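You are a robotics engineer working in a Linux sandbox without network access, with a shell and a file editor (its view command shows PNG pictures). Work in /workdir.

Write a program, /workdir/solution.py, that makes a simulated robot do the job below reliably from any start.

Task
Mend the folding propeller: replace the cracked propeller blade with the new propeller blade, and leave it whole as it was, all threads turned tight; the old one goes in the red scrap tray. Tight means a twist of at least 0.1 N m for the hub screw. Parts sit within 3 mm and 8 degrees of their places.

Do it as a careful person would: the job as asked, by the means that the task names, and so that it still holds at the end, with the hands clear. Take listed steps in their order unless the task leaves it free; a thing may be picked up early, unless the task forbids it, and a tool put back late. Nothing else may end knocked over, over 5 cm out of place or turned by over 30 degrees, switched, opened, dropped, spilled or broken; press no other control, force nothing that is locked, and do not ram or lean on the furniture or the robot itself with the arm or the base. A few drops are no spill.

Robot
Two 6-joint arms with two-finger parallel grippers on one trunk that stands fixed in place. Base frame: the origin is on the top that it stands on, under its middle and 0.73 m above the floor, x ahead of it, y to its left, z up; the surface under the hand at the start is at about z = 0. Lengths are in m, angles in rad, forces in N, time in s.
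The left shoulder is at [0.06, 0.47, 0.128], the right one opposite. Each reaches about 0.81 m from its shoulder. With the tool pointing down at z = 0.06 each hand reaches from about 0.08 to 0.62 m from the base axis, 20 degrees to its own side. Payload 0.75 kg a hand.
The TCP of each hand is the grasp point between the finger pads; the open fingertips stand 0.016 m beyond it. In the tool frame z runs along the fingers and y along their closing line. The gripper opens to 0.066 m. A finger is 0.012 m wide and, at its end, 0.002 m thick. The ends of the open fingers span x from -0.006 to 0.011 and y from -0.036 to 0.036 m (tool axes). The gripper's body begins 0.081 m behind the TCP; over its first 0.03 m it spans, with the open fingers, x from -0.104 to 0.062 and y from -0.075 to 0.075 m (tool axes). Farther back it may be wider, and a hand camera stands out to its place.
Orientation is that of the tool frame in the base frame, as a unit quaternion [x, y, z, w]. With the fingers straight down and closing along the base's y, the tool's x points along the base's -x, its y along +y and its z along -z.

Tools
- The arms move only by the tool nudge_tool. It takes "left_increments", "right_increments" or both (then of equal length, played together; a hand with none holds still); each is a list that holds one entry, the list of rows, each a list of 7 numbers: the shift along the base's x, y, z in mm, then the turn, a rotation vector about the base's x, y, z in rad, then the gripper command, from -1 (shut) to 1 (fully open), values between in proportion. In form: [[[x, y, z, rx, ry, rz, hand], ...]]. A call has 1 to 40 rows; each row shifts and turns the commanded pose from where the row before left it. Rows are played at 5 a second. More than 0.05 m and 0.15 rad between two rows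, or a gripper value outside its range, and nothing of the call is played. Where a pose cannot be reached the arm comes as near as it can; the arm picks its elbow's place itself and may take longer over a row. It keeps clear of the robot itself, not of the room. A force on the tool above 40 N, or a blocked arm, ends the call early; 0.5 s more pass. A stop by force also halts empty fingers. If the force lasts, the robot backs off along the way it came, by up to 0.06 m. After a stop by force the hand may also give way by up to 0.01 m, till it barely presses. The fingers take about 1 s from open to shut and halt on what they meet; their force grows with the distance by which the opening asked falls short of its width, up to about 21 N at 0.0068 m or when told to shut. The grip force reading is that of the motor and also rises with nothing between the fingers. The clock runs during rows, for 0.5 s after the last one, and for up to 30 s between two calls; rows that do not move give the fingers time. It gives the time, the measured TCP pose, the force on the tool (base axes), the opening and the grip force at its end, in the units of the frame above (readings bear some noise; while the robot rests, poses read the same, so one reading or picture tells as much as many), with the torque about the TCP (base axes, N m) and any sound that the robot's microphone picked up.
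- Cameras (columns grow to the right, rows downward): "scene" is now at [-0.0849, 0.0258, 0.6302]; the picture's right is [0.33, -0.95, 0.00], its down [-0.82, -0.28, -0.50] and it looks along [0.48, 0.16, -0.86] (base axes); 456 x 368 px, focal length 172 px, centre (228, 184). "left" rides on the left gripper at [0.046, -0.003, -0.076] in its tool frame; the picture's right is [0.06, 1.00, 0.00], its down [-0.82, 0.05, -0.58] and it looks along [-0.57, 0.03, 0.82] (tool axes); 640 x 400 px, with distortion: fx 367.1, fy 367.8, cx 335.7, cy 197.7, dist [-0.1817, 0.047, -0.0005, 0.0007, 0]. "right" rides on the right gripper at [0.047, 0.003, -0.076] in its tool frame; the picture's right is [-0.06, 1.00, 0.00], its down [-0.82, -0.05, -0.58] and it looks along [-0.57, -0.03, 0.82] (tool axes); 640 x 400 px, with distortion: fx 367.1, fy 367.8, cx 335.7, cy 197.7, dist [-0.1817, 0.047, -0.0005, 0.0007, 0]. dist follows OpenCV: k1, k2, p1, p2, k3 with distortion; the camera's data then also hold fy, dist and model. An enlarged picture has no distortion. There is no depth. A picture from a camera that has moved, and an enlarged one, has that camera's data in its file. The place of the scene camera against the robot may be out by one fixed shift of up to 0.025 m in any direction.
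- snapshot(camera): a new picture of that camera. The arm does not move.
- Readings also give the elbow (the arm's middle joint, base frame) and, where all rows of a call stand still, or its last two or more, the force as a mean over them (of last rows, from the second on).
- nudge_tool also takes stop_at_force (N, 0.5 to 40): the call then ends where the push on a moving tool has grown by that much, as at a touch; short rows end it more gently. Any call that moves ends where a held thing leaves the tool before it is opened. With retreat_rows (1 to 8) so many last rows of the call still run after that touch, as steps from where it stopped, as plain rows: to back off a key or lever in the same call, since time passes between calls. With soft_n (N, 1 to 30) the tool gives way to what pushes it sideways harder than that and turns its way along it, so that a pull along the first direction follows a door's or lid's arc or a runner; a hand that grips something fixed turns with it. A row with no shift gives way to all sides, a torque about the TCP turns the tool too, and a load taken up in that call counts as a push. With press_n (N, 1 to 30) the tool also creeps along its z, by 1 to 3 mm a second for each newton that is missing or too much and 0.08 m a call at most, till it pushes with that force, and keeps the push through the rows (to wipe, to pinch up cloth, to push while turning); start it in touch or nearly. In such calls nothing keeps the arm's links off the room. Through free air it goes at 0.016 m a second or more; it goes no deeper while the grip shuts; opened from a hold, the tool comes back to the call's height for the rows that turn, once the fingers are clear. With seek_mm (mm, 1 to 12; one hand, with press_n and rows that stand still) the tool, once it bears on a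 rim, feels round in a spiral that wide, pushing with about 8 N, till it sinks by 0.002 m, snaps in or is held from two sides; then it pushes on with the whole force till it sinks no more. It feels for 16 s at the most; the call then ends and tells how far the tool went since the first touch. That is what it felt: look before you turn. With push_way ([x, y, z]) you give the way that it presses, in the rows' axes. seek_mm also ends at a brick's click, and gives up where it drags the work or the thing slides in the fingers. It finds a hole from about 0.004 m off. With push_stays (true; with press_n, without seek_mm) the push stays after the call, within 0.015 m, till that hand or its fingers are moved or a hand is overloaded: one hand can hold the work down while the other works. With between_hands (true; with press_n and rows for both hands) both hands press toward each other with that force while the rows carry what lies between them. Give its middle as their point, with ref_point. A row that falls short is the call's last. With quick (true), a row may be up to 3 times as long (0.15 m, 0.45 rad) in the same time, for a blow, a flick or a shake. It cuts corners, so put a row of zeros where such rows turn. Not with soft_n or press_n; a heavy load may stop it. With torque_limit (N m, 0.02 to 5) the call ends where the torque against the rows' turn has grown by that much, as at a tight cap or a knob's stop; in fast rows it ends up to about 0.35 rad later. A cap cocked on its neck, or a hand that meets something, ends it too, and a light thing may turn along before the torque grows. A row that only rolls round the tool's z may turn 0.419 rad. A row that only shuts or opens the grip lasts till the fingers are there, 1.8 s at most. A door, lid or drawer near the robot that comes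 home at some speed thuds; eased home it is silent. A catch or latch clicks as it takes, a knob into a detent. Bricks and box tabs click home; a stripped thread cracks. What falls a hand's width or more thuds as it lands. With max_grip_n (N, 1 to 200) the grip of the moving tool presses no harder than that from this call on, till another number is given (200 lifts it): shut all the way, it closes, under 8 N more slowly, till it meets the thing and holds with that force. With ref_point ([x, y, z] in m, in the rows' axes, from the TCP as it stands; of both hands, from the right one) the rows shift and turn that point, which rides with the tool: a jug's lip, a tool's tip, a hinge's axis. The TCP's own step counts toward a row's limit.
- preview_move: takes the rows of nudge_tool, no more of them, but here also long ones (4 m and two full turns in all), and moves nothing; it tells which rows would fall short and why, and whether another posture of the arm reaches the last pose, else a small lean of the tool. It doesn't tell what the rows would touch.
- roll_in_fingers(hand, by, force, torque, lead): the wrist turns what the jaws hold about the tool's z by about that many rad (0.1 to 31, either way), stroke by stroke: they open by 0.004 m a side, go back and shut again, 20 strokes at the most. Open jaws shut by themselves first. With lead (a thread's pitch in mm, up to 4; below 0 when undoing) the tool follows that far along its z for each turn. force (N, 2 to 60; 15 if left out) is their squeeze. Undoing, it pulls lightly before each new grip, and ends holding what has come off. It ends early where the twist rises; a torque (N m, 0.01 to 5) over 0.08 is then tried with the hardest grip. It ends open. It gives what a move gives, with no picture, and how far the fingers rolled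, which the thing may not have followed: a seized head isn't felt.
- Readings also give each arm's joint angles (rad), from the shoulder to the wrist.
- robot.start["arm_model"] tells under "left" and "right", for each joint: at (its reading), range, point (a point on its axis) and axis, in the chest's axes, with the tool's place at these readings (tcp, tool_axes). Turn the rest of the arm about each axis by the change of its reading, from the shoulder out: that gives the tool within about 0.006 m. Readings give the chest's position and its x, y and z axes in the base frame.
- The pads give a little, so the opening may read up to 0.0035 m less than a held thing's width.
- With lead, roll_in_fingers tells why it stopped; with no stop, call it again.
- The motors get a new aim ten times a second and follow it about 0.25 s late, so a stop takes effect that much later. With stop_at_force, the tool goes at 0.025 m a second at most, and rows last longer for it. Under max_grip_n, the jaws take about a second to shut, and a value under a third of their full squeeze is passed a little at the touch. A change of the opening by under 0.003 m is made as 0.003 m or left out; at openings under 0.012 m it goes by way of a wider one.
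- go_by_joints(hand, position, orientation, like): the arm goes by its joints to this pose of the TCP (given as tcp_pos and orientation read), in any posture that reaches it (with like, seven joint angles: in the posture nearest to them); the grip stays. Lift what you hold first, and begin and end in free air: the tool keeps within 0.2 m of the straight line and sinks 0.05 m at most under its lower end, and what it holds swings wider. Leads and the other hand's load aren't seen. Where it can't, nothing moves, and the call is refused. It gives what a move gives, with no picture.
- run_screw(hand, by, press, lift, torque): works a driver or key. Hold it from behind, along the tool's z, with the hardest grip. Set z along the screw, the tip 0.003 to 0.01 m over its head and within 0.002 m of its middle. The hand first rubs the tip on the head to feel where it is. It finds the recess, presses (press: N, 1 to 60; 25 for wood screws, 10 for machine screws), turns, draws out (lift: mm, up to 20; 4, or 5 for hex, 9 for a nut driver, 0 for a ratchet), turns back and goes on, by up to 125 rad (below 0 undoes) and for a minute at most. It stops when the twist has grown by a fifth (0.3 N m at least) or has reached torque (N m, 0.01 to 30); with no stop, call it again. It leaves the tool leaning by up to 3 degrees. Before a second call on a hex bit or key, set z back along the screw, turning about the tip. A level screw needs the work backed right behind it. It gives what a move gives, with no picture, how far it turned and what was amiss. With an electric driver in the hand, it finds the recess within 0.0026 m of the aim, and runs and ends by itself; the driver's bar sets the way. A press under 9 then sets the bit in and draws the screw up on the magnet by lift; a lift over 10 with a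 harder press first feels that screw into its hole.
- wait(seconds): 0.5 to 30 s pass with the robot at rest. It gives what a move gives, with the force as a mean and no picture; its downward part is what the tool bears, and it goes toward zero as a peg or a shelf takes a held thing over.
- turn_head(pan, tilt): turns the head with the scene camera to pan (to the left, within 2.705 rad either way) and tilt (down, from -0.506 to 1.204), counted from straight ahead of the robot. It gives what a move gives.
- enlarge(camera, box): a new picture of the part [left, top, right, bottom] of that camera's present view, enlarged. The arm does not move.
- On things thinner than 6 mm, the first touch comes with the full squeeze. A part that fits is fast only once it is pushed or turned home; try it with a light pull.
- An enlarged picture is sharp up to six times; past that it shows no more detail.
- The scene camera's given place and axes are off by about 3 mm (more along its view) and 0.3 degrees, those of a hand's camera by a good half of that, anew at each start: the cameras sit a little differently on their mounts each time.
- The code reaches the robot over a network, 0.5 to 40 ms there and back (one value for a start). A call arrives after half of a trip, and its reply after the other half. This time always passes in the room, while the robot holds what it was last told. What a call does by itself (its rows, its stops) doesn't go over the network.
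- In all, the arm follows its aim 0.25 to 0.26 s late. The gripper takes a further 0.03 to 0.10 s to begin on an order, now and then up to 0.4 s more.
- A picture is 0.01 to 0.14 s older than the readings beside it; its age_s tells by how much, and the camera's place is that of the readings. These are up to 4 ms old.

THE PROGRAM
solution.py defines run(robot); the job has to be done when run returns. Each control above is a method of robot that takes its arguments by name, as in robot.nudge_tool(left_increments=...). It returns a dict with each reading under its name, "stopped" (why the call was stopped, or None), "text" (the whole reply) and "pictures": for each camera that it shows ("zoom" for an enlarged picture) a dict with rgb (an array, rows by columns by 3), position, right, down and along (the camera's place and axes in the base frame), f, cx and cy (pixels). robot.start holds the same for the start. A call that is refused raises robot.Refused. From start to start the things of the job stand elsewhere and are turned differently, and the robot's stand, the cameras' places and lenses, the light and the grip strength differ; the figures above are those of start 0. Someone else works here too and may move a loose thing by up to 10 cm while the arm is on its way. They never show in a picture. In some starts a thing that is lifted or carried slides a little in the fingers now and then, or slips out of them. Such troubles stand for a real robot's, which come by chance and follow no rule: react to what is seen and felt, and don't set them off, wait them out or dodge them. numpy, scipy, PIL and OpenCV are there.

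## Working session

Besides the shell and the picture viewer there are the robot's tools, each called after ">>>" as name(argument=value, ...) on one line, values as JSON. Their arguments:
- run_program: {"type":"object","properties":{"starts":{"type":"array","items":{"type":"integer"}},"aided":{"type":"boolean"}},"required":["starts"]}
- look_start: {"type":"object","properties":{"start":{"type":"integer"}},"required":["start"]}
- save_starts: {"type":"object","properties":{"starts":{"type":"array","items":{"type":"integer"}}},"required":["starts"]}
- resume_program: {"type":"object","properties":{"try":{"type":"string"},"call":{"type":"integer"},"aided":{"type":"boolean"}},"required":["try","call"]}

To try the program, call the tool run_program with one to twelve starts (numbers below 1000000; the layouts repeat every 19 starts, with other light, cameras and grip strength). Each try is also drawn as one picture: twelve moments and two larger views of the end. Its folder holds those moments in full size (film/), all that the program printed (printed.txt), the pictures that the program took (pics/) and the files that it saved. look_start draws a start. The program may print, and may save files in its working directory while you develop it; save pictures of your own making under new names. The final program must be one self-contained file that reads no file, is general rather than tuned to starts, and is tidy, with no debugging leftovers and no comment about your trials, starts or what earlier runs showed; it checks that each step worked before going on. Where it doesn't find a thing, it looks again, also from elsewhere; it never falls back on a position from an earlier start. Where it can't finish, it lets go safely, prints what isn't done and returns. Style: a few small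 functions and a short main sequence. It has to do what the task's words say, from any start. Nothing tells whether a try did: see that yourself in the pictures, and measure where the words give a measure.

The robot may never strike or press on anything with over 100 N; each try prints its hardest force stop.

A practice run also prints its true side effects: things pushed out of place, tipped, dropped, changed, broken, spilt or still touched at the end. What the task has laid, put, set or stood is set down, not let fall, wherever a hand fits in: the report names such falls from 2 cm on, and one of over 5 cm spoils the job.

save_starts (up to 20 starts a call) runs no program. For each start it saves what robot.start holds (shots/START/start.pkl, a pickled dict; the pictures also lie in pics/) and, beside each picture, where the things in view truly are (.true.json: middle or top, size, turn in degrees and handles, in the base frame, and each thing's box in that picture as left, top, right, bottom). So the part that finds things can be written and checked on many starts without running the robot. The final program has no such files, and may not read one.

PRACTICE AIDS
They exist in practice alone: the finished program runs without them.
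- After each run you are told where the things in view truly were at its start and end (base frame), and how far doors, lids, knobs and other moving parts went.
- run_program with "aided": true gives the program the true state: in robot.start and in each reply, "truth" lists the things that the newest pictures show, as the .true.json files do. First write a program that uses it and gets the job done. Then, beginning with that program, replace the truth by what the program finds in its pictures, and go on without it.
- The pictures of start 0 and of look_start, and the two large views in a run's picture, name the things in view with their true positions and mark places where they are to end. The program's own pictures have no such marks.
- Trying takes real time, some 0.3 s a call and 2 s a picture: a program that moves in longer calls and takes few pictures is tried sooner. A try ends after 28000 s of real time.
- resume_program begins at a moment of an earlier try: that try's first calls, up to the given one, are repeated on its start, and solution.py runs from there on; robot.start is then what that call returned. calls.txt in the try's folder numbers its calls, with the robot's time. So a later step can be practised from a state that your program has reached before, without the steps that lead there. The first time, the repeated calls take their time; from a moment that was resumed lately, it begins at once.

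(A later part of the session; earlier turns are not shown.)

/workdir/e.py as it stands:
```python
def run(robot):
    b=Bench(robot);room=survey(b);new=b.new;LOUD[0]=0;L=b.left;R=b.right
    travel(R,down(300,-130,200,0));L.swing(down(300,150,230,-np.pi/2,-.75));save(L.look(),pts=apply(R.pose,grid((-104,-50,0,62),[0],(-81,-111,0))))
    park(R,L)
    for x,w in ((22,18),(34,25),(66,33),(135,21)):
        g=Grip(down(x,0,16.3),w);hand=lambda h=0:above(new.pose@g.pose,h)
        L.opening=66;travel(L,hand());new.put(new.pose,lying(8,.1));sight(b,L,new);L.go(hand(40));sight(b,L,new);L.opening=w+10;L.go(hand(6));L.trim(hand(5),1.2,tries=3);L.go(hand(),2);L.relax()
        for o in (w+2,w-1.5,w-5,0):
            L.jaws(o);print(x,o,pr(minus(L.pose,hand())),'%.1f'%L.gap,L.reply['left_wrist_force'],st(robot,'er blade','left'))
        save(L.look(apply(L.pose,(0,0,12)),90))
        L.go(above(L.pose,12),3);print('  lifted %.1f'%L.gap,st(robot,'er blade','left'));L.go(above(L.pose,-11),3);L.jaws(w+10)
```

View /tmp/m.png

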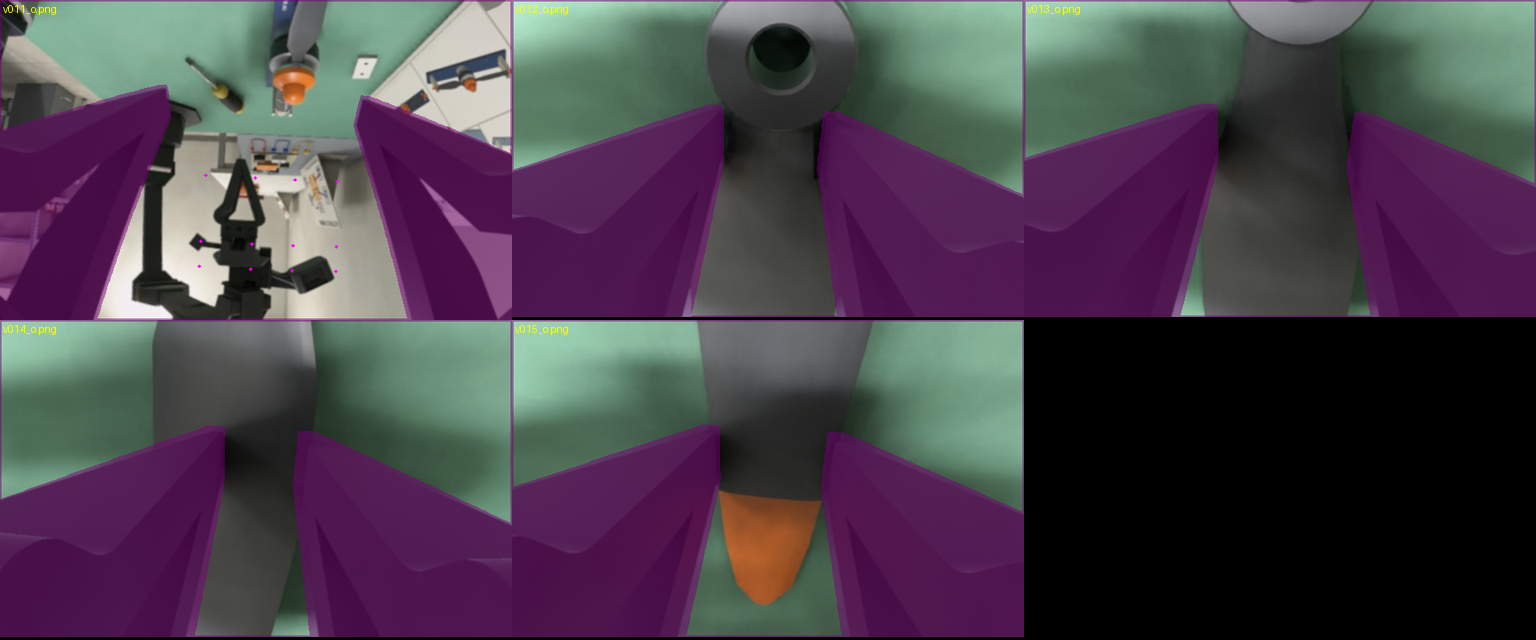

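```bash
cd /workdir && cat mk && wc -l core.py models.py job.py dev.py e.py && cat core.py
```

```text
#!/bin/bash
cd /workdir; touch job.py; cat core.py models.py job.py dev.py e.py > solution.py
  597 core.py
   46 models.py
  434 job.py
   49 dev.py
   11 e.py
 1137 total
"""Mend the folding propeller.  Lengths are in mm, angles in rad, poses are 4 x 4 matrices."""
from collections import namedtuple
from functools import cached_property

import cv2
import numpy as np
from numpy.linalg import inv, norm, solve
from scipy.linalg import block_diag
from scipy.ndimage import map_coordinates
from scipy.spatial.transform import Rotation


class Failure(Exception):
    """A step did not work and cannot be retried."""


# ---------------------------------------------------------------- geometry

def pose(place=(0, 0, 0), turn=(0, 0, 0)):
    T = np.eye(4)
    T[:3, :3] = Rotation.from_rotvec(turn).as_matrix()
    T[:3, 3] = place
    return T


def frame(place, axes):
    return pose(place, Rotation.from_matrix(np.transpose(axes)).as_rotvec())


def flat(x, y, z=0, yaw=0):
    return pose((x, y, z), (0, 0, yaw))


def down(x, y, z, yaw=0, pitch=0):
    """A tool pose with the fingers down; the camera looks along the yaw."""
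    return flat(x, y, z, yaw) @ pose(turn=(0, np.pi + pitch, 0))


def above(T, height):
    return flat(0, 0, height) @ T


def apply(T, points):
    return np.asarray(points, float) @ T[:3, :3].T + T[:3, 3]


def minus(A, B):
    """The shift and the turn, in base axes, that take B to A."""
    return np.r_[A[:3, 3] - B[:3, 3], Rotation.from_matrix(A[:3, :3] @ B[:3, :3].T).as_rotvec()]


def plus(T, step):
    moved = pose(turn=step[3:]) @ T
    moved[:3, 3] = T[:3, 3] + step[:3]
    return moved


def yaw_of(T):
    return np.arctan2(T[1, 0], T[0, 0])


def wrap(angle):
    return (angle + np.pi) % (2 * np.pi) - np.pi


def adjoint(T):
    """Turns small motions in T's own axes into twists about the base origin."""
    R = T[:3, :3]
    return np.block([[R, np.cross(T[:3, 3], R.T).T], [np.zeros((3, 3)), R]])


def lathe(profile, x=0, y=0, n=48):
    angle = np.arange(n) * 2 * np.pi / n
    return np.vstack([np.c_[x + r * np.cos(angle), y + r * np.sin(angle), np.full(n, z)] for r, z in profile])


def grid(xs, ys, zs):
    return np.array([(x, y, z) for x in xs for y in ys for z in zs], float)


# ---------------------------------------------------------------- what is known of poses

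class Belief:
    """One Kalman filter over the errors of the arms, the cameras and the things."""

    def __init__(self):
        self.cov = np.zeros((0, 0))
        self.members = []

    def enrol(self, member, sigma):
        member.slot = np.arange(len(sigma)) + len(self.cov)
        self.cov = block_diag(self.cov, np.diag(np.square(sigma)))
        self.members.append(member)

    def fade(self, slot, keep, sigma):
        self.cov[slot] *= keep
        self.cov[:, slot] *= keep
        self.cov[slot, slot] += np.square(sigma)

    def correct(self, step):
        for member in self.members:
            member.correct(step[member.slot])


class Body:
    """A rigid thing whose uncertain pose rides on a parent: the table, an arm or another body."""

    def __init__(self, belief, name='', outlines=(), marks=()):
        self.belief, self.name, self.outlines, self.marks = belief, name, outlines, marks
        self.parent, self.local = None, pose()
        belief.enrol(self, np.zeros(6))

    def put(self, local, sigma, parent=None):
        self.parent, self.local = parent, local
        self.belief.fade(self.slot, 0, sigma)

    def correct(self, step):
        self.local = self.local @ pose(step[:3], step[3:])

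    @property
    def pose(self):
        return self.parent.pose @ self.local if self.parent else self.local

    def twists(self):
        G = self.parent.twists() if self.parent else np.zeros((6, len(self.belief.cov)))
        G[:, self.slot] = adjoint(self.pose)
        return G


def lying(shift, turn):
    """The uncertainty of a thing that rests on a level surface."""
    return shift, shift, .3, .002, .002, turn


# ---------------------------------------------------------------- pictures

MAT_COLOUR = np.array([.285, .385, .33])
EDGE_CHANNELS = dict(light=(1, 1, 1), dark=(-1, -1, -1), any=(1, 1, 1), orange=(2, 0, -2),
                     red=(2, -2, 0), blue=(0, -4, 4), solid=(5, -6, 1))


def white_balance(rgb):
    """Channel gains that give the green mat its usual colour."""
    pixels = rgb.reshape(-1, 3) + 1.
    mat = np.median(pixels[(pixels[:, 1] > 1.12 * pixels[:, 0]) & (pixels[:, 1] > pixels[:, 2])], axis=0)
    return MAT_COLOUR * mat.sum() / mat


class View:
    """A picture, the camera body that took it and the hulls that block it."""

    def __init__(self, picture, eye, gains, blinds=()):
        self.eye, self.dist = eye, picture.get('dist')
        self.focal = np.array([picture['f'], picture.get('fy', picture['f'])])
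        self.centre = np.array([picture['cx'], picture['cy']]) - .5
        self.image = cv2.GaussianBlur((picture['rgb'] * gains).astype(np.float32), (0, 0), .7)
        self.size = np.array(self.image.shape[1::-1])
        self.clear = np.zeros(self.image.shape[:2], np.uint8)
        self.clear[2:-2, 2:-2] = 1
        for hull in blinds:
            rim = self.pixels(self.rim(hull)[0], 1.3).astype(np.int32)
            cv2.fillPoly(self.clear, [rim], 0)

    def pixels(self, P, limit=2.):
        """Pixels of points that are given in the camera's axes."""
        x = P[..., :2] / np.maximum(P[..., 2:], 1)
        if self.dist is not None:
            k1, k2, p1, p2, _ = self.dist
            a, b = x[..., :1], x[..., 1:]
            r2 = np.minimum(a * a + b * b, limit ** 2)
            skew = np.concatenate([2 * p1 * a * b + p2 * (r2 + 2 * a * a), p1 * (r2 + 2 * b * b) + 2 * p2 * a * b], -1)
            x = x * (1 + k1 * r2 + k2 * r2 * r2) + skew
        return x * self.focal + self.centre

    def project(self, points):
        return self.pixels(apply(inv(self.eye.pose), points))

    def shows(self, u):
        return map_coordinates(self.clear, [u[..., 1], u[..., 0]], order=0) > 0

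    def rim(self, hull, step=5):
        """Points along the silhouette of a convex hull, and its tangents, in the camera's axes."""
        P = apply(inv(self.eye.pose), hull)
        P[:, 2] = np.maximum(P[:, 2], 5)
        u = (P[:, :2] / P[:, 2:] * self.focal).astype(np.float32)
        ring = cv2.convexHull(u, returnPoints=False).ravel()
        length = norm(u[np.roll(ring, -1)] - u[ring], axis=1) + 1e-6
        ends = np.cumsum(length)
        count = int(np.clip(ends[-1] / step, 12, 400))
        along = (np.arange(count) + .5) * ends[-1] / count
        i = np.searchsorted(ends, along)
        A, B, w = P[ring[i]], P[np.roll(ring, -1)[i]], ((ends[i] - along) / length[i])[:, None]
        w = w / A[:, 2:] / (w / A[:, 2:] + (1 - w) / B[:, 2:])
        return A * w + B * (1 - w), B - A

    def outline(self, hull):
        """The visible silhouette: its points in space, their pixels and their outward normals."""
        P, tangent = self.rim(hull)
        u = self.pixels(P)
        t = self.pixels(P + 1e-4 * tangent) - u
        t /= norm(t, axis=1, keepdims=True) + 1e-12
        seen = self.shows(u)
        return apply(self.eye.pose, P[seen]), u[seen], np.c_[t[:, 1], -t[:, 0]][seen]

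    @cached_property
    def channels(self):
        level = cv2.blur(self.image.sum(2), (41, 41)) + 60
        return {name: self.image @ np.float32(mix) / level for name, mix in EDGE_CHANNELS.items()}

    @cached_property
    def colours(self):
        """How much each pixel looks like each colour, from 0 to 1."""
        r, g, b = np.moveaxis(self.image / (self.image.sum(2, keepdims=True) + 15), 2, 0)
        mat = np.minimum((g - r - .03) / .04, (g - b) / .025)
        raw = dict(mat=mat, solid=1 - mat, blue=(b - g - .02) / .04, grey=(.07 - np.abs(r - g)) / .03,
                   orange=np.minimum((r - g - .06) / .08, (g - b - .04) / .05),
                   red=np.minimum((r - g - .12) / .1, (.13 - g + b) / .05),
                   pale=np.minimum(1 - mat, (.12 - r + g) / .04))
        return {name: np.clip(value, 0, 1) for name, value in raw.items()}

    def chart(self, colour, xs, ys, z):
        """A map of one colour on a level plane; what is hidden counts as half."""
        u = self.project(np.dstack([*np.meshgrid(xs, ys, indexing='ij'), np.full((len(xs), len(ys)), z)]))
        value = map_coordinates(self.colours[colour], [u[..., 1], u[..., 0]], order=1)
        return np.where(self.shows(u), value, .5).astype(np.float32)

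    def edges(self, channel, u, normal, reach):
        """The strongest fitting edge along each normal, and whether there is one."""
        s = np.arange(-reach - 1, reach + 1.01, .5)
        line = u[:, None] + s[:, None] * normal[:, None]
        profile = map_coordinates(self.channels[channel], [line[..., 1], line[..., 0]], order=1, mode='nearest')
        drop, s = (profile[:, :-4] - profile[:, 4:]) * self.shows(line[:, 2:-2]), s[2:-2]
        if channel == 'any':
            drop = np.abs(drop)
        k = np.clip((drop * (1 - .4 * (s / reach) ** 2)).argmax(1), 1, len(s) - 2)
        a, b, c = (drop[np.arange(len(u)), k + i] for i in (-1, 0, 1))
        offset = s[k] + .5 * np.clip(.5 * (a - c) / np.minimum(a - 2 * b + c, -1e-9), -1, 1)
        return offset, (b > .04) & (np.abs(s[k]) < reach - .6)

    def best_shift(self, outlines, radius):
        """The shift in pixels at which the outlines lie best on the picture's edges."""
        step = max(1, radius // 30)
        shifts = np.arange(-radius, radius + 1, step)
        score = np.zeros((len(shifts), len(shifts)))
        for channel in {channel for _, channel in outlines}:
            slope = np.array(np.gradient(cv2.GaussianBlur(self.channels[channel], (0, 0), .7 * step + .3)))
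            slope *= self.clear / (norm(slope, axis=0) + .02 / step)
            gy, gx = np.pad(slope, ((0, 0), (radius, radius), (radius, radius)))
            for hull in (hull for hull, name in outlines if name == channel):
                _, u, normal = self.outline(hull)
                for (x, y), (nx, ny) in zip(np.round(u).astype(int), normal):
                    window = np.s_[y:y + 2 * radius + 1:step, x:x + 2 * radius + 1:step]
                    drop = -gx[window] * nx - gy[window] * ny
                    score += (drop if channel == 'any' else np.maximum(drop, 0)) ** 4
        row, column = np.unravel_index(score.argmax(), score.shape)
        return np.array([shifts[column], shifts[row]])


def placed(body, outlines):
    return [(apply(body.pose, hull), channel) for hull, channel in outlines]


def pixel_slopes(view, points):
    """How the pixels of points move with a twist about the base origin: n x 2 x 6."""
    u = view.project(points)
    slope = np.stack([(view.project(points + 1e-3 * axis) - u) / 1e-3 for axis in np.eye(3)], -1)
    return np.concatenate([slope, np.cross(points[:, None], slope)], -1)


def fit(view, body, outlines=None, least=.4):
    """Corrects the belief so that the body's outlines match the picture; tells whether they do."""
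    belief, outlines = body.belief, outlines or body.outlines
    total, share = np.zeros(len(belief.cov)), 0
    middle = apply(body.pose, [np.vstack([hull for hull, _ in outlines]).mean(0)])
    slope = pixel_slopes(view, middle)[0] @ (body.twists() - view.eye.twists())
    radius = int(min(3 * np.sqrt(np.diag(slope @ belief.cov @ slope.T).max()) + 4, 110))
    shift = view.best_shift(placed(body, outlines), radius)
    pixel = max(.6, .25 * view.focal[0] / norm(middle - view.eye.pose[:3, 3]))
    for reach in [r for r in (20, 14, 9) if r < radius / 3] + [max(r, 2 + pixel) for r in (6, 4, 3, 2.5)]:
        found, count = [], 0
        for hull, channel in placed(body, outlines):
            points, u, normal = view.outline(hull)
            offset, good = view.edges(channel, u + shift, normal, reach)
            found.append(np.c_[points, normal, offset + normal @ shift][good])
            count += len(u)
        found = np.vstack(found)
        if len(found) < 8:
            share = 0
            break
        A = np.einsum('ni,nij->nj', found[:, 3:5], pixel_slopes(view, found[:, :3]))
        G = body.twists() - view.eye.twists()
        spread, wanted = G @ belief.cov @ G.T, found[:, 5] + A @ G @ total
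        miss, shift = found[:, 5] - found[:, 3:5] @ shift, np.zeros(2)
        for scale in np.geomspace(reach, max(reach / 6, .6, pixel / 2), 8):
            weight = (1 + (miss / scale) ** 2) ** -2 / pixel ** 2 * min(.5, 30 / len(found))
            info = A.T @ (A * weight[:, None])
            gain = belief.cov @ G.T @ inv(np.eye(6) + info @ spread)
            step = gain @ A.T @ (weight * wanted)
            miss = wanted - A @ G @ step
        belief.correct(step - total)
        total, share = step, np.sum(np.abs(miss) < .4 + pixel) / count
    if share >= least:
        belief.cov -= gain @ info @ G @ belief.cov
        belief.cov = (belief.cov + belief.cov.T) / 2
    else:
        belief.correct(-total)
    return share >= least


def find(view, body, centre, radius, yaws=np.arange(-np.pi, np.pi, .035), cell=2):
    """Searches a square of the table for the body's colour marks; gives the best pose and its score."""
    margin = int(max(norm(points[:, :2], axis=1).max() for points, _ in body.marks) / cell) + 1
    side = 2 * int(radius / cell) + 1
    offsets = (np.arange(side + 2 * margin) - margin - side // 2) * cell
    xs, ys = centre[0] + offsets, centre[1] + offsets
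    charts = [view.chart(colour, xs, ys, points[0, 2]) for points, colour in body.marks]
    best = (0, 0, 0, 0)
    for yaw in yaws:
        score = 1
        for chart, (points, _) in zip(charts, body.marks):
            cells = np.round(apply(flat(0, 0, 0, yaw), points)[:, :2] / cell).astype(int) + margin
            score = score * sum(chart[i:i + side, j:j + side] for i, j in cells) / len(cells)
        i, j = np.unravel_index(score.argmax(), score.shape)
        best = max(best, (score[i, j], xs[i + margin], ys[j + margin], yaw))
    return flat(best[1], best[2], 0, best[3]), best[0] ** (1 / len(charts))


def camera_pose(picture):
    return frame(1000 * np.array(picture['position']), [picture[k] for k in ('right', 'down', 'along')])


def zoom_box(view, point, width):
    """The part of a full view that spans so many mm around a point."""
    half = width / 2 * view.focal[0] / norm(point - view.eye.pose[:3, 3]) * view.size / view.size[0]
    half = half * np.clip(half[0], view.size[0] / 12, view.size[0] / 2) / half[0]
    middle = np.clip(view.project(point), half, view.size - half)
    return [int(a) for a in np.r_[middle - half, middle + half]]


class Head:
    """The scene camera."""

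    def __init__(self, robot, belief):
        self.robot, self.eye = robot, Body(belief)
        robot.turn_head(pan=0, tilt=.95)
        picture = self.robot.snapshot(camera='scene')['pictures']['scene']
        self.eye.put(camera_pose(picture), (14, 14, 14, .006, .006, .006))
        self.gains = white_balance(picture['rgb'])
        self.wide = View(picture, self.eye, self.gains)

    def look(self, point, width, blinds=()):
        picture = self.robot.enlarge(camera='scene', box=zoom_box(self.wide, point, width))['pictures']['zoom']
        return View(picture, self.eye, self.gains, blinds)


# ---------------------------------------------------------------- arms

JOINTS = [0, 1, 3, 4, 5, 6]
STIFFNESS = np.array([43, 265, 227, 10, 37, 10])
FRICTION_BAND = np.array([2.3, 10, 7, 2.3, 3.8, 2.3]) / 1000
JITTER = np.array([.5, 1.5, 1.5, 1, 1, 1]) / 1000
OFFSET_SIGMA = np.array([.035, .025, .025, .04, .05, .04])
FLEX_SIGMA = np.array([2, 3, 3, 4, 5, 4]) / 1000
FULL_OPEN = 66
JOINT_MARGIN = np.array([.02, .1, .2, .1, .08, .05])
STRAIGHT_ELBOW, WRIST = .45, np.array([0, 0, -200, 1])


def finger(gap, side, length, margin=0):
    """The hull of one finger, in the tool's axes, from its tip back by so many mm."""
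    return np.vstack([grid((-1.3 - .3 * back - margin, 9 + .185 * back + margin),
                           side * (gap / 2 + np.array([.07 * back - margin, 1.6 + .4 * back + margin])),
                           [16 - back]) for back in (0, length)])


class Arm:
    """One arm.  q is what the motors read, aim what they are told and offset what lies between q and the links."""

    def __init__(self, robot, belief, side):
        self.robot, self.belief, self.side = robot, belief, side
        model, chest = robot.start['arm_model'][side], np.array(robot.start['chest position'])
        self.zero, self.limits = np.array(model['at'])[JOINTS], np.array(model['range'])[JOINTS]
        self.pivots = 1000 * (np.array(model['point'])[JOINTS] + chest)
        self.axes = np.array([axis / norm(axis) for axis in np.array(model['axis'])[JOINTS]])
        self.tool = frame(1000 * (model['tcp'] + chest), model['tool_axes'])
        self.error, self.lead, self.opening = np.zeros(12), np.zeros(6), FULL_OPEN
        belief.enrol(self, np.r_[OFFSET_SIGMA, FLEX_SIGMA])
        self.take(robot.start)
        self.aim, self.q_seen, self.lost = self.q, self.q, True
        picture = robot.start['pictures'][side]
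        self.mount = inv(self.read) @ camera_pose(picture)
        self.eye, self.gains = Body(belief), white_balance(picture['rgb'])
        self.eye.put(self.mount, (2, 2, 2, .003, .003, .003), self)
        self.wide = View(picture, self.eye, self.gains)
        self.limits[2, 0] = STRAIGHT_ELBOW
        self.limit_swing()

    def limit_swing(self):
        """Finds how far the shoulder may swing toward the trunk."""
        free, blocked = self.q[0], 2.
        for _ in range(8):
            swing = (free + blocked) / 2
            rows = self.rows([np.r_[angle, self.q[1:]] for angle in np.linspace(self.q[0], swing, 6)], [FULL_OPEN] * 6)
            if 'every row is in reach' in self.robot.preview_move(**{self.side + '_increments': [rows]}):
                free = swing
            else:
                blocked = swing
        self.limits[0, 1] = free

    def forward(self, q):
        """The tool pose at these joint angles, and each joint's twist."""
        T, twists = np.eye(4), []
        for pivot, axis, angle in zip(self.pivots, self.axes, q - self.zero):
            way = T[:3, :3] @ axis
            twists.append(np.r_[np.cross(apply(T, pivot), way), way])
            T = T @ pose(pivot, axis * angle) @ pose(-pivot)
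        return T @ self.tool, np.transpose(twists)

    def jacobian(self, q, point=(0, 0, 0)):
        T, J = self.forward(q)
        T = T @ pose(point)
        return T, np.vstack([J[:3] + np.cross(J[3:].T, T[:3, 3]).T, J[3:]])

    def inverse(self, T, q):
        scale = np.repeat([.001, 1], 3)
        for _ in range(40):
            now, J = self.jacobian(q)
            miss, J = minus(T, now) * scale, J * scale[:, None]
            if norm(miss) < 1e-6:
                break
            step = solve(J.T @ J + 1e-5 * np.eye(6), J.T @ miss)
            q = q + step / max(1, np.abs(step).max() / .3)
        return q

    def correct(self, step):
        self.error = self.error + step

    @property
    def offset(self):
        return self.error[:6] + self.error[6:]

    @property
    def pose(self):
        return self.forward(self.q + self.offset)[0]

    def twists(self):
        G = np.zeros((6, len(self.belief.cov)))
        G[:, self.slot] = np.tile(self.forward(self.q + self.offset)[1], 2)
        return G

    def take(self, reply):
        self.reply, self.joints = reply, np.array(reply[self.side + '_joint angles'])[JOINTS]
        self.read = pose(1000 * np.array(reply[self.side + '_tcp_pos']),
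                         Rotation.from_quat(reply[self.side + '_orientation']).as_rotvec())
        self.q, self.gap = self.inverse(self.read, self.joints), 1000 * reply[self.side + '_finger_gap']
        return reply

    def look(self, point=None, width=None, blinds=None):
        """A picture of the hand's camera, enlarged round a point if one is given."""
        if point is None:
            picture = self.robot.snapshot(camera=self.side)['pictures'][self.side]
        else:
            picture = self.robot.enlarge(camera=self.side, box=zoom_box(self.wide, point, width))['pictures']['zoom']
        self.q = self.inverse(camera_pose(picture) @ inv(self.mount), self.q)
        keep = np.exp(-norm((self.q - self.q_seen) * [1, 1, 1, 1, 1, .3]) / .5 - .02)
        self.belief.fade(self.slot[6:], keep, FLEX_SIGMA * np.sqrt(1 - keep ** 2))
        self.error[6:] *= keep
        self.q_seen = self.q
        return View(picture, self.eye, self.gains, self.fingers() if blinds is None else blinds)

    def fingers(self):
        return [apply(self.pose, finger(self.gap, side, 72, .7)) for side in (-1, 1)]

    def rows(self, aims, openings):
        poses = [self.forward(aim)[0] for aim in [self.aim, *aims]]
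        return [[*map(float, minus(B, A)), float(np.clip(2 * opening / FULL_OPEN - 1, -1, 1))]
                for A, B, opening in zip(poses, poses[1:], openings)]

    def send(self, aims, openings=None, **options):
        """Plays a list of joint aims; gives the reason of an early stop, if any."""
        openings, slip = openings or [self.opening] * len(aims), self.aim - self.joints
        for i in range(0, len(aims), 40):
            rows = self.rows(aims[i:i + 40], openings[i:i + 40])
            stop = self.take(self.robot.nudge_tool(**{self.side + '_increments': [rows]}, **options))['stopped']
            self.aim, self.opening = aims[i:i + 40][-1], openings[i:i + 40][-1]
            if stop:
                self.aim, self.lead, self.lost = self.q, np.zeros(6), True
                return stop
        self.lead = np.clip(self.lead + (self.aim - self.joints - slip) / FRICTION_BAND, -1, 1)
        return None

    def sync(self, T=None):
        """Moves by the joints, through free air, after which the aim is known exactly."""
        self.aim = self.q if T is None else self.plan(T, 0)
        T = self.forward(self.aim)[0]
        self.take(self.robot.go_by_joints(hand=self.side, position=list(T[:3, 3] / 1000),
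                                          orientation=list(Rotation.from_matrix(T[:3, :3]).as_quat()),
                                          like=list(np.insert(self.aim, 2, 0))))
        self.lead, self.lost = np.zeros(6), False

    def solve(self, T, q):
        return self.inverse(T, q + self.offset) - self.offset

    def plan(self, T, margin=1.):
        """The joint angles for a pose, or None where it is not in easy reach."""
        q = self.solve(T, np.array([.9, .2, 1.4, 0, 1.4, 0]))
        q[5] = wrap(q[5])
        room = margin * JOINT_MARGIN
        within = np.all((q > self.limits[:, 0] + room) & (q < self.limits[:, 1] - room))
        return q if within and norm(minus(T, self.forward(q + self.offset)[0])) < .01 else None

    def may_reach(self, poses):
        """A quick first check of many poses, by the place of the wrist."""
        x, y, z = ((poses @ WRIST)[:, :3] - self.pivots[1]).T
        swing = np.arctan2(y, x) * self.axes[0, 2] - self.offset[0]
        return (swing < self.limits[0, 1] - JOINT_MARGIN[0]) & (norm([x, y, z], axis=0) < 580)

    def play(self, qs, **options):
        """Runs through joint angles, with each aim ahead of its joint by the friction band."""
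        start, joints, lead = self.q, self.joints, self.lead
        sag, aims = self.aim - start - lead * FRICTION_BAND, []
        for before, q in zip([start, *qs], qs):
            lead = np.clip(lead + (q - before) / .0005, -1, 1)
            aims.append(q + sag + lead * FRICTION_BAND)
        stop = self.send(aims, **options)
        moved = self.joints - joints
        self.lead = np.where((np.abs(moved) > .004) & (moved * lead > 0), lead, self.lead)
        return stop

    def relax(self):
        """Takes the lead off the aims, so that the joints do not creep."""
        self.send([self.aim - self.lead * FRICTION_BAND])

    def line(self, T, step):
        A, qs = self.pose, [self.q]
        way = minus(T, A)
        count = int(np.ceil(max(norm(way[:3]) / step, norm(way[3:]) / .1, 1)))
        for share in np.arange(1, count + 1) / count:
            qs.append(self.solve(plus(A, way * share), qs[-1]))
        return qs[1:]

    def go(self, T, step=25, **options):
        return self.play(self.line(T, step), **options)

    def follow(self, poses, **options):
        """Makes the steps between these poses from where the hand is, even if something holds it up."""
        qs = [self.solve(poses[0], self.q)]
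        for T in poses[1:]:
            qs.append(self.solve(T, qs[-1]))
        return self.play([self.q + q - qs[0] for q in qs[1:]], **options)

    def swing(self, T, step=30):
        """Goes to a pose in free air, at an even height and within the joints' limits."""
        q, height = self.plan(T, .3), self.pose[2, 3]
        if q is None:
            raise Failure(f'the {self.side} arm cannot reach {T[:3, 3].round()}')
        poses = [self.forward(between)[0] for between in np.linspace(self.q, q, 9)]
        ways = np.array([minus(B, A) for A, B in zip(poses, poses[1:])])
        count = int(8 * max(norm(ways[:, :3], axis=1).max() / step, norm(ways[:, 3:], axis=1).max() / .11)) + 1
        qs = []
        for between, z in zip(np.linspace(self.q, q, count + 1), np.linspace(height, T[2, 3], count + 1)):
            there = self.forward(between + self.offset)[0]
            qs.append(self.solve(above(there, max(z - there[2, 3], 0)), between))
        stop = self.play(qs[1:])
        if stop or np.abs(self.q - q).max() > .06:
            raise Failure(f'the {self.side} arm was held up on its way: {stop}')

    def trim(self, T, slack=1., point=(0, 0, 0), tries=6):
        """Closes in on a pose, each time with the few joints that do so best; tells whether it got there."""
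        weight = 1 / (slack * np.array([.4, .4, .8, .01, .01, .01]))
        subsets = [[j for j in range(6) if bits >> j & 1] for bits in range(1, 64)]
        for attempt in range(tries + 1):
            now, J = self.jacobian(self.q + self.offset, point)
            miss, J = minus(T @ pose(point), now) * weight, J * weight[:, None]
            if norm(miss) < 1.3 or attempt == tries or norm(miss[:3] / weight[:3]) > 15:
                return norm(miss) < 3
            options = []
            for use in subsets:
                step = np.zeros(6)
                step[use] = solve(J[:, use].T @ J[:, use] + np.eye(len(use)) / .03 ** 2, J[:, use].T @ miss)
                jitter = JITTER * np.where(step * self.lead > .8 * np.abs(step), 1, 1.5)
                cost = norm(miss - J @ step) ** 2 + norm(step / .03) ** 2 + norm((J * jitter)[:, use]) ** 2
                options.append((cost, tuple(step)))
            self.play([self.q + min(options)[1]])

    def roll(self, *moves, rate=.14, **options):
        """Turns the last joint alone through pairs of angle and opening."""
        aims, openings = [self.aim], []
        for angle, opening in moves:
            count = max(1, int(np.ceil(abs(angle) / rate)))
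            aims += [aims[-1] + np.eye(6)[5] * angle * i / count for i in range(1, count + 1)]
            openings += [opening] * count
        return self.send(aims[1:], openings, **options)

    def jaws(self, opening, **options):
        self.send([self.aim], [opening], **options)
        return self.gap
```

```bash
cd /workdir && cat models.py && cat dev.py && cat e.py
```

```text
# ---------------------------------------------------------------- the things: convex hulls, each with its kind of edge

def aerofoil(profile):
    return np.vstack([grid([x], (-half, half), [z]) for x, half, z in profile])


def moved(T, outlines):
    return [(apply(T, hull), channel) for hull, channel in outlines]


def toned(outlines, channel):
    return [(hull, channel) for hull, _ in outlines]


BASE = [(grid((-30, 30), (-180, 180), (0, 6)), 'blue')] + [
    (lathe([(4.3, 8.4)], x, y), 'light') for x in (-19.5, 19.5) for y in (-110, 110)]
MOTOR = [(lathe([(32.5, 52), (32.5, 60.5), (31, 62)]), 'solid')]
SHAFT = [(lathe([(3, 88), (3, 98), (2.2, 99)]), 'any')]
BARE_HUB = MOTOR + [(lathe([(3, 62), (3, 98), (2.2, 99)]), 'dark'), (lathe([(12, 62), (12, 72)], 0, 18), 'dark')]
FORK = [(grid((13 * side, 17.5 * side), (-164, -152), (62, 70.5)), 'any') for side in (-1, 1)]
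CAP = [(lathe([(26.7, 0), (26.7, 7.3), (14.5, 14.3)]), 'orange'),
       (lathe([(14, 14), (14, 25), (11.4, 31.2), (6.5, 34.3), (2, 36)]), 'orange')]
PLATE = [(lathe([(27, 0), (27, 3.3), (26.3, 4)]), 'any'), (lathe([(7.5, 4), (7.5, 15.5)]), 'any')]
SCREW = [(lathe([(5.25, 0), (5.25, 2.7), (4.4, 4)]), 'any')]
TRAY = [(grid((-115, 115), (-37.5, 37.5), (0, 22)), 'red')]
BLADE = [(lathe([(12, 0), (12, 10)]), 'any'), (lathe([(5.2, 10)]), 'any'),
         (aerofoil([(33, 12.2, 3.5), (43, 15.2, 3.5), (58, 16.5, 3), (76, 16.3, 3), (104, 14.2, 2.5), (125, 12.2, 2),
                    (150, 8.6, 2), (162, 5.9, 1.5), (168, 1.5, 1.5)]), 'any')]
LOOSE_BLADE = toned(BLADE[::2], 'solid') + BLADE[1:2]

CAP_SEAT, PLATE_SEAT, BLADE_SEAT = flat(0, 0, 75), flat(0, 0, 72, np.pi / 2), flat(0, -18, 62, -np.pi / 2)
JIG_TOP = np.vstack([lathe([(32.5, 62), (3, 99)], n=12), grid((-17, 17), np.r_[-180:181:20], [72])])

# Points of a thing and round it, with the colour that each group shows.
JIG_MARKS = [(grid((-24, -18), np.r_[-150:-59:15, 60:151:15], [6]), 'blue'), (lathe([(10, 88), (20, 88)], n=8), 'orange'),
             (grid([-42], np.r_[-170:171:20], [0]), 'mat')]
TRAY_MARKS = [(grid(np.r_[-108:109:18], (-28, 0, 28), [15]), 'red'), (grid((-130, 130), (-20, 0, 20), [15]), 'mat')]
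CAP_MARKS = [(lathe([(10, 10), (20, 10)], n=12), 'orange'), (lathe([(42, 0)], n=16), 'mat')]
PLATE_MARKS = [(lathe([(10, 4), (22, 4)], n=12), 'grey'), (lathe([(34, 2)], n=16), 'mat')]
BLADE_MARKS = [(lathe([(8.5, 10)], n=10), 'solid'),
               (np.vstack([grid(np.r_[18:140:12], [0], [4]), grid((60, 80, 100), (-10, 10), [4])]), 'solid'),
               (np.vstack([grid(np.r_[0:161:20], (-24, 24), [4]), grid((-22, 178), (-8, 0, 8), [4]),
                           grid([20], (-15, 15), [4])]), 'mat')]
TIP = grid((146, 152, 158), (-3, 3), [3])

import pickle, sys
np.set_printoptions(precision=3,suppress=True,linewidth=170)
NS=[0];LOUD=[1]
def pr(d): return str(np.round(np.r_[d[:3],np.degrees(d[3:])],1))
def save(v,outlines=(),name='o',pts=None):
    im=np.clip(v.image,0,255).astype(np.uint8).copy();im[v.clear==0]=im[v.clear==0]//2+np.uint8([60,0,60])
    for V,ch in outlines:
        for u in v.outline(V)[1]: cv2.circle(im,tuple(int(a*16) for a in u),8,(255,255,0),-1,cv2.LINE_AA,4)
    if pts is not None:
        for u in v.project(np.atleast_2d(pts)): cv2.circle(im,tuple(int(a*16) for a in u),24,(255,0,255),-1,cv2.LINE_AA,4)
    NS[0]+=1;cv2.imwrite('v%03d_%s.png'%(NS[0],name.replace(' ','_')),im[:,:,::-1])
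_fit=fit
def fit(view,body,outlines=None,least=.4):
    A=inv(view.eye.pose)@body.pose;B=body.pose;ok=_fit(view,body,outlines,least);ol=placed(body,outlines or body.outlines);n=m=0;px=max(.6,.25*view.focal[0]/norm(ol[0][0].mean(0)-view.eye.pose[:3,3]))
    for h,c in ol:
        _,u,nn=view.outline(h);o,g=view.edges(c,u,nn,2+px);n+=len(u);m+=int((g&(abs(o)<.4+px)).sum())
    if LOUD[0]:
        save(view,ol,body.name);print('  fit%d'%NS[0],body.name,ok,m,n,'rel',pr(minus(inv(view.eye.pose)@body.pose,A)),'at',pr(minus(body.pose,np.eye(4))))
    return ok
def show(a,tag='',T=None):
    r=a.reply;print(tag,a.side[0],'t%.0f'%r['time_s'],pr(minus(a.pose,down(0,0,0) if T is None else T)),'F',np.array(r[a.side+'_wrist_force']),'gap %.1f'%a.gap,(r['stopped'] or '')[:90],r.get('heard') or '')
def truths(robot,cam='scene'): return robot.snapshot(camera=cam).get('truth',[])
def truth(robot,*names,cam='scene'):
    for t in truths(robot,cam):
        if any(n in t['name'] for n in names): print('   T',t['name'],t.get('centre'),'yaw',t['yaw'],'tilt',t.get('tilt'),t.get('foot_top_z'))
class _P(pickle.Pickler):
    def persistent_id(s,o):
        if hasattr(o,'Refused') and not isinstance(o,type): return 'robot'
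        if isinstance(o,type) and o.__name__ in globals() and globals()[o.__name__] is o and o.__module__ not in sys.modules: return o.__name__
        if isinstance(o,type) and o.__name__ in ('Belief','Body','View','Head','Arm','Bench'): return o.__name__
def keep(obj,name='state'): _P(open(name+'.pkl','wb')).dump(obj)
def restore(robot,f):
    u=pickle.Unpickler(open('/workdir/runs/'+f,'rb'))
    class U(pickle.Unpickler):
        def persistent_load(s,k): return robot if k=='robot' else globals()[k]
    return U(open('/workdir/runs/'+f,'rb')).load()
_take=Arm.take
def _t(s,r):
    if r.get('stopped') or r.get('heard'): print('  !!',s.side,'t%.1f'%r['time_s'],(r.get('stopped') or '')[:110],r.get('heard') or '')
    return _take(s,r)
Arm.take=_t

import builtins
_log=open('log.txt','w') if __name__!='solution' and 'OFF' not in globals() else None
def print(*a,**k):
    builtins.print(*a,**k,file=_log or sys.stdout,flush=True)
def st(robot,name='hub screw',cam='right'):
    return [(np.round(np.array(a['centre'])*1e3).astype(int).tolist(),int(a['yaw']),a['tilt']) for a in robot.snapshot(camera=cam).get('truth',[]) if name in a['name']]
def run(robot):
    b=Bench(robot);room=survey(b);new=b.new;LOUD[0]=0;L=b.left;R=b.right
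    travel(R,down(300,-130,200,0));L.swing(down(300,150,230,-np.pi/2,-.75));save(L.look(),pts=apply(R.pose,grid((-104,-50,0,62),[0],(-81,-111,0))))
    park(R,L)
    for x,w in ((22,18),(34,25),(66,33),(135,21)):
        g=Grip(down(x,0,16.3),w);hand=lambda h=0:above(new.pose@g.pose,h)
        L.opening=66;travel(L,hand());new.put(new.pose,lying(8,.1));sight(b,L,new);L.go(hand(40));sight(b,L,new);L.opening=w+10;L.go(hand(6));L.trim(hand(5),1.2,tries=3);L.go(hand(),2);L.relax()
        for o in (w+2,w-1.5,w-5,0):
            L.jaws(o);print(x,o,pr(minus(L.pose,hand())),'%.1f'%L.gap,L.reply['left_wrist_force'],st(robot,'er blade','left'))
        save(L.look(apply(L.pose,(0,0,12)),90))
        L.go(above(L.pose,12),3);print('  lifted %.1f'%L.gap,st(robot,'er blade','left'));L.go(above(L.pose,-11),3);L.jaws(w+10)
```

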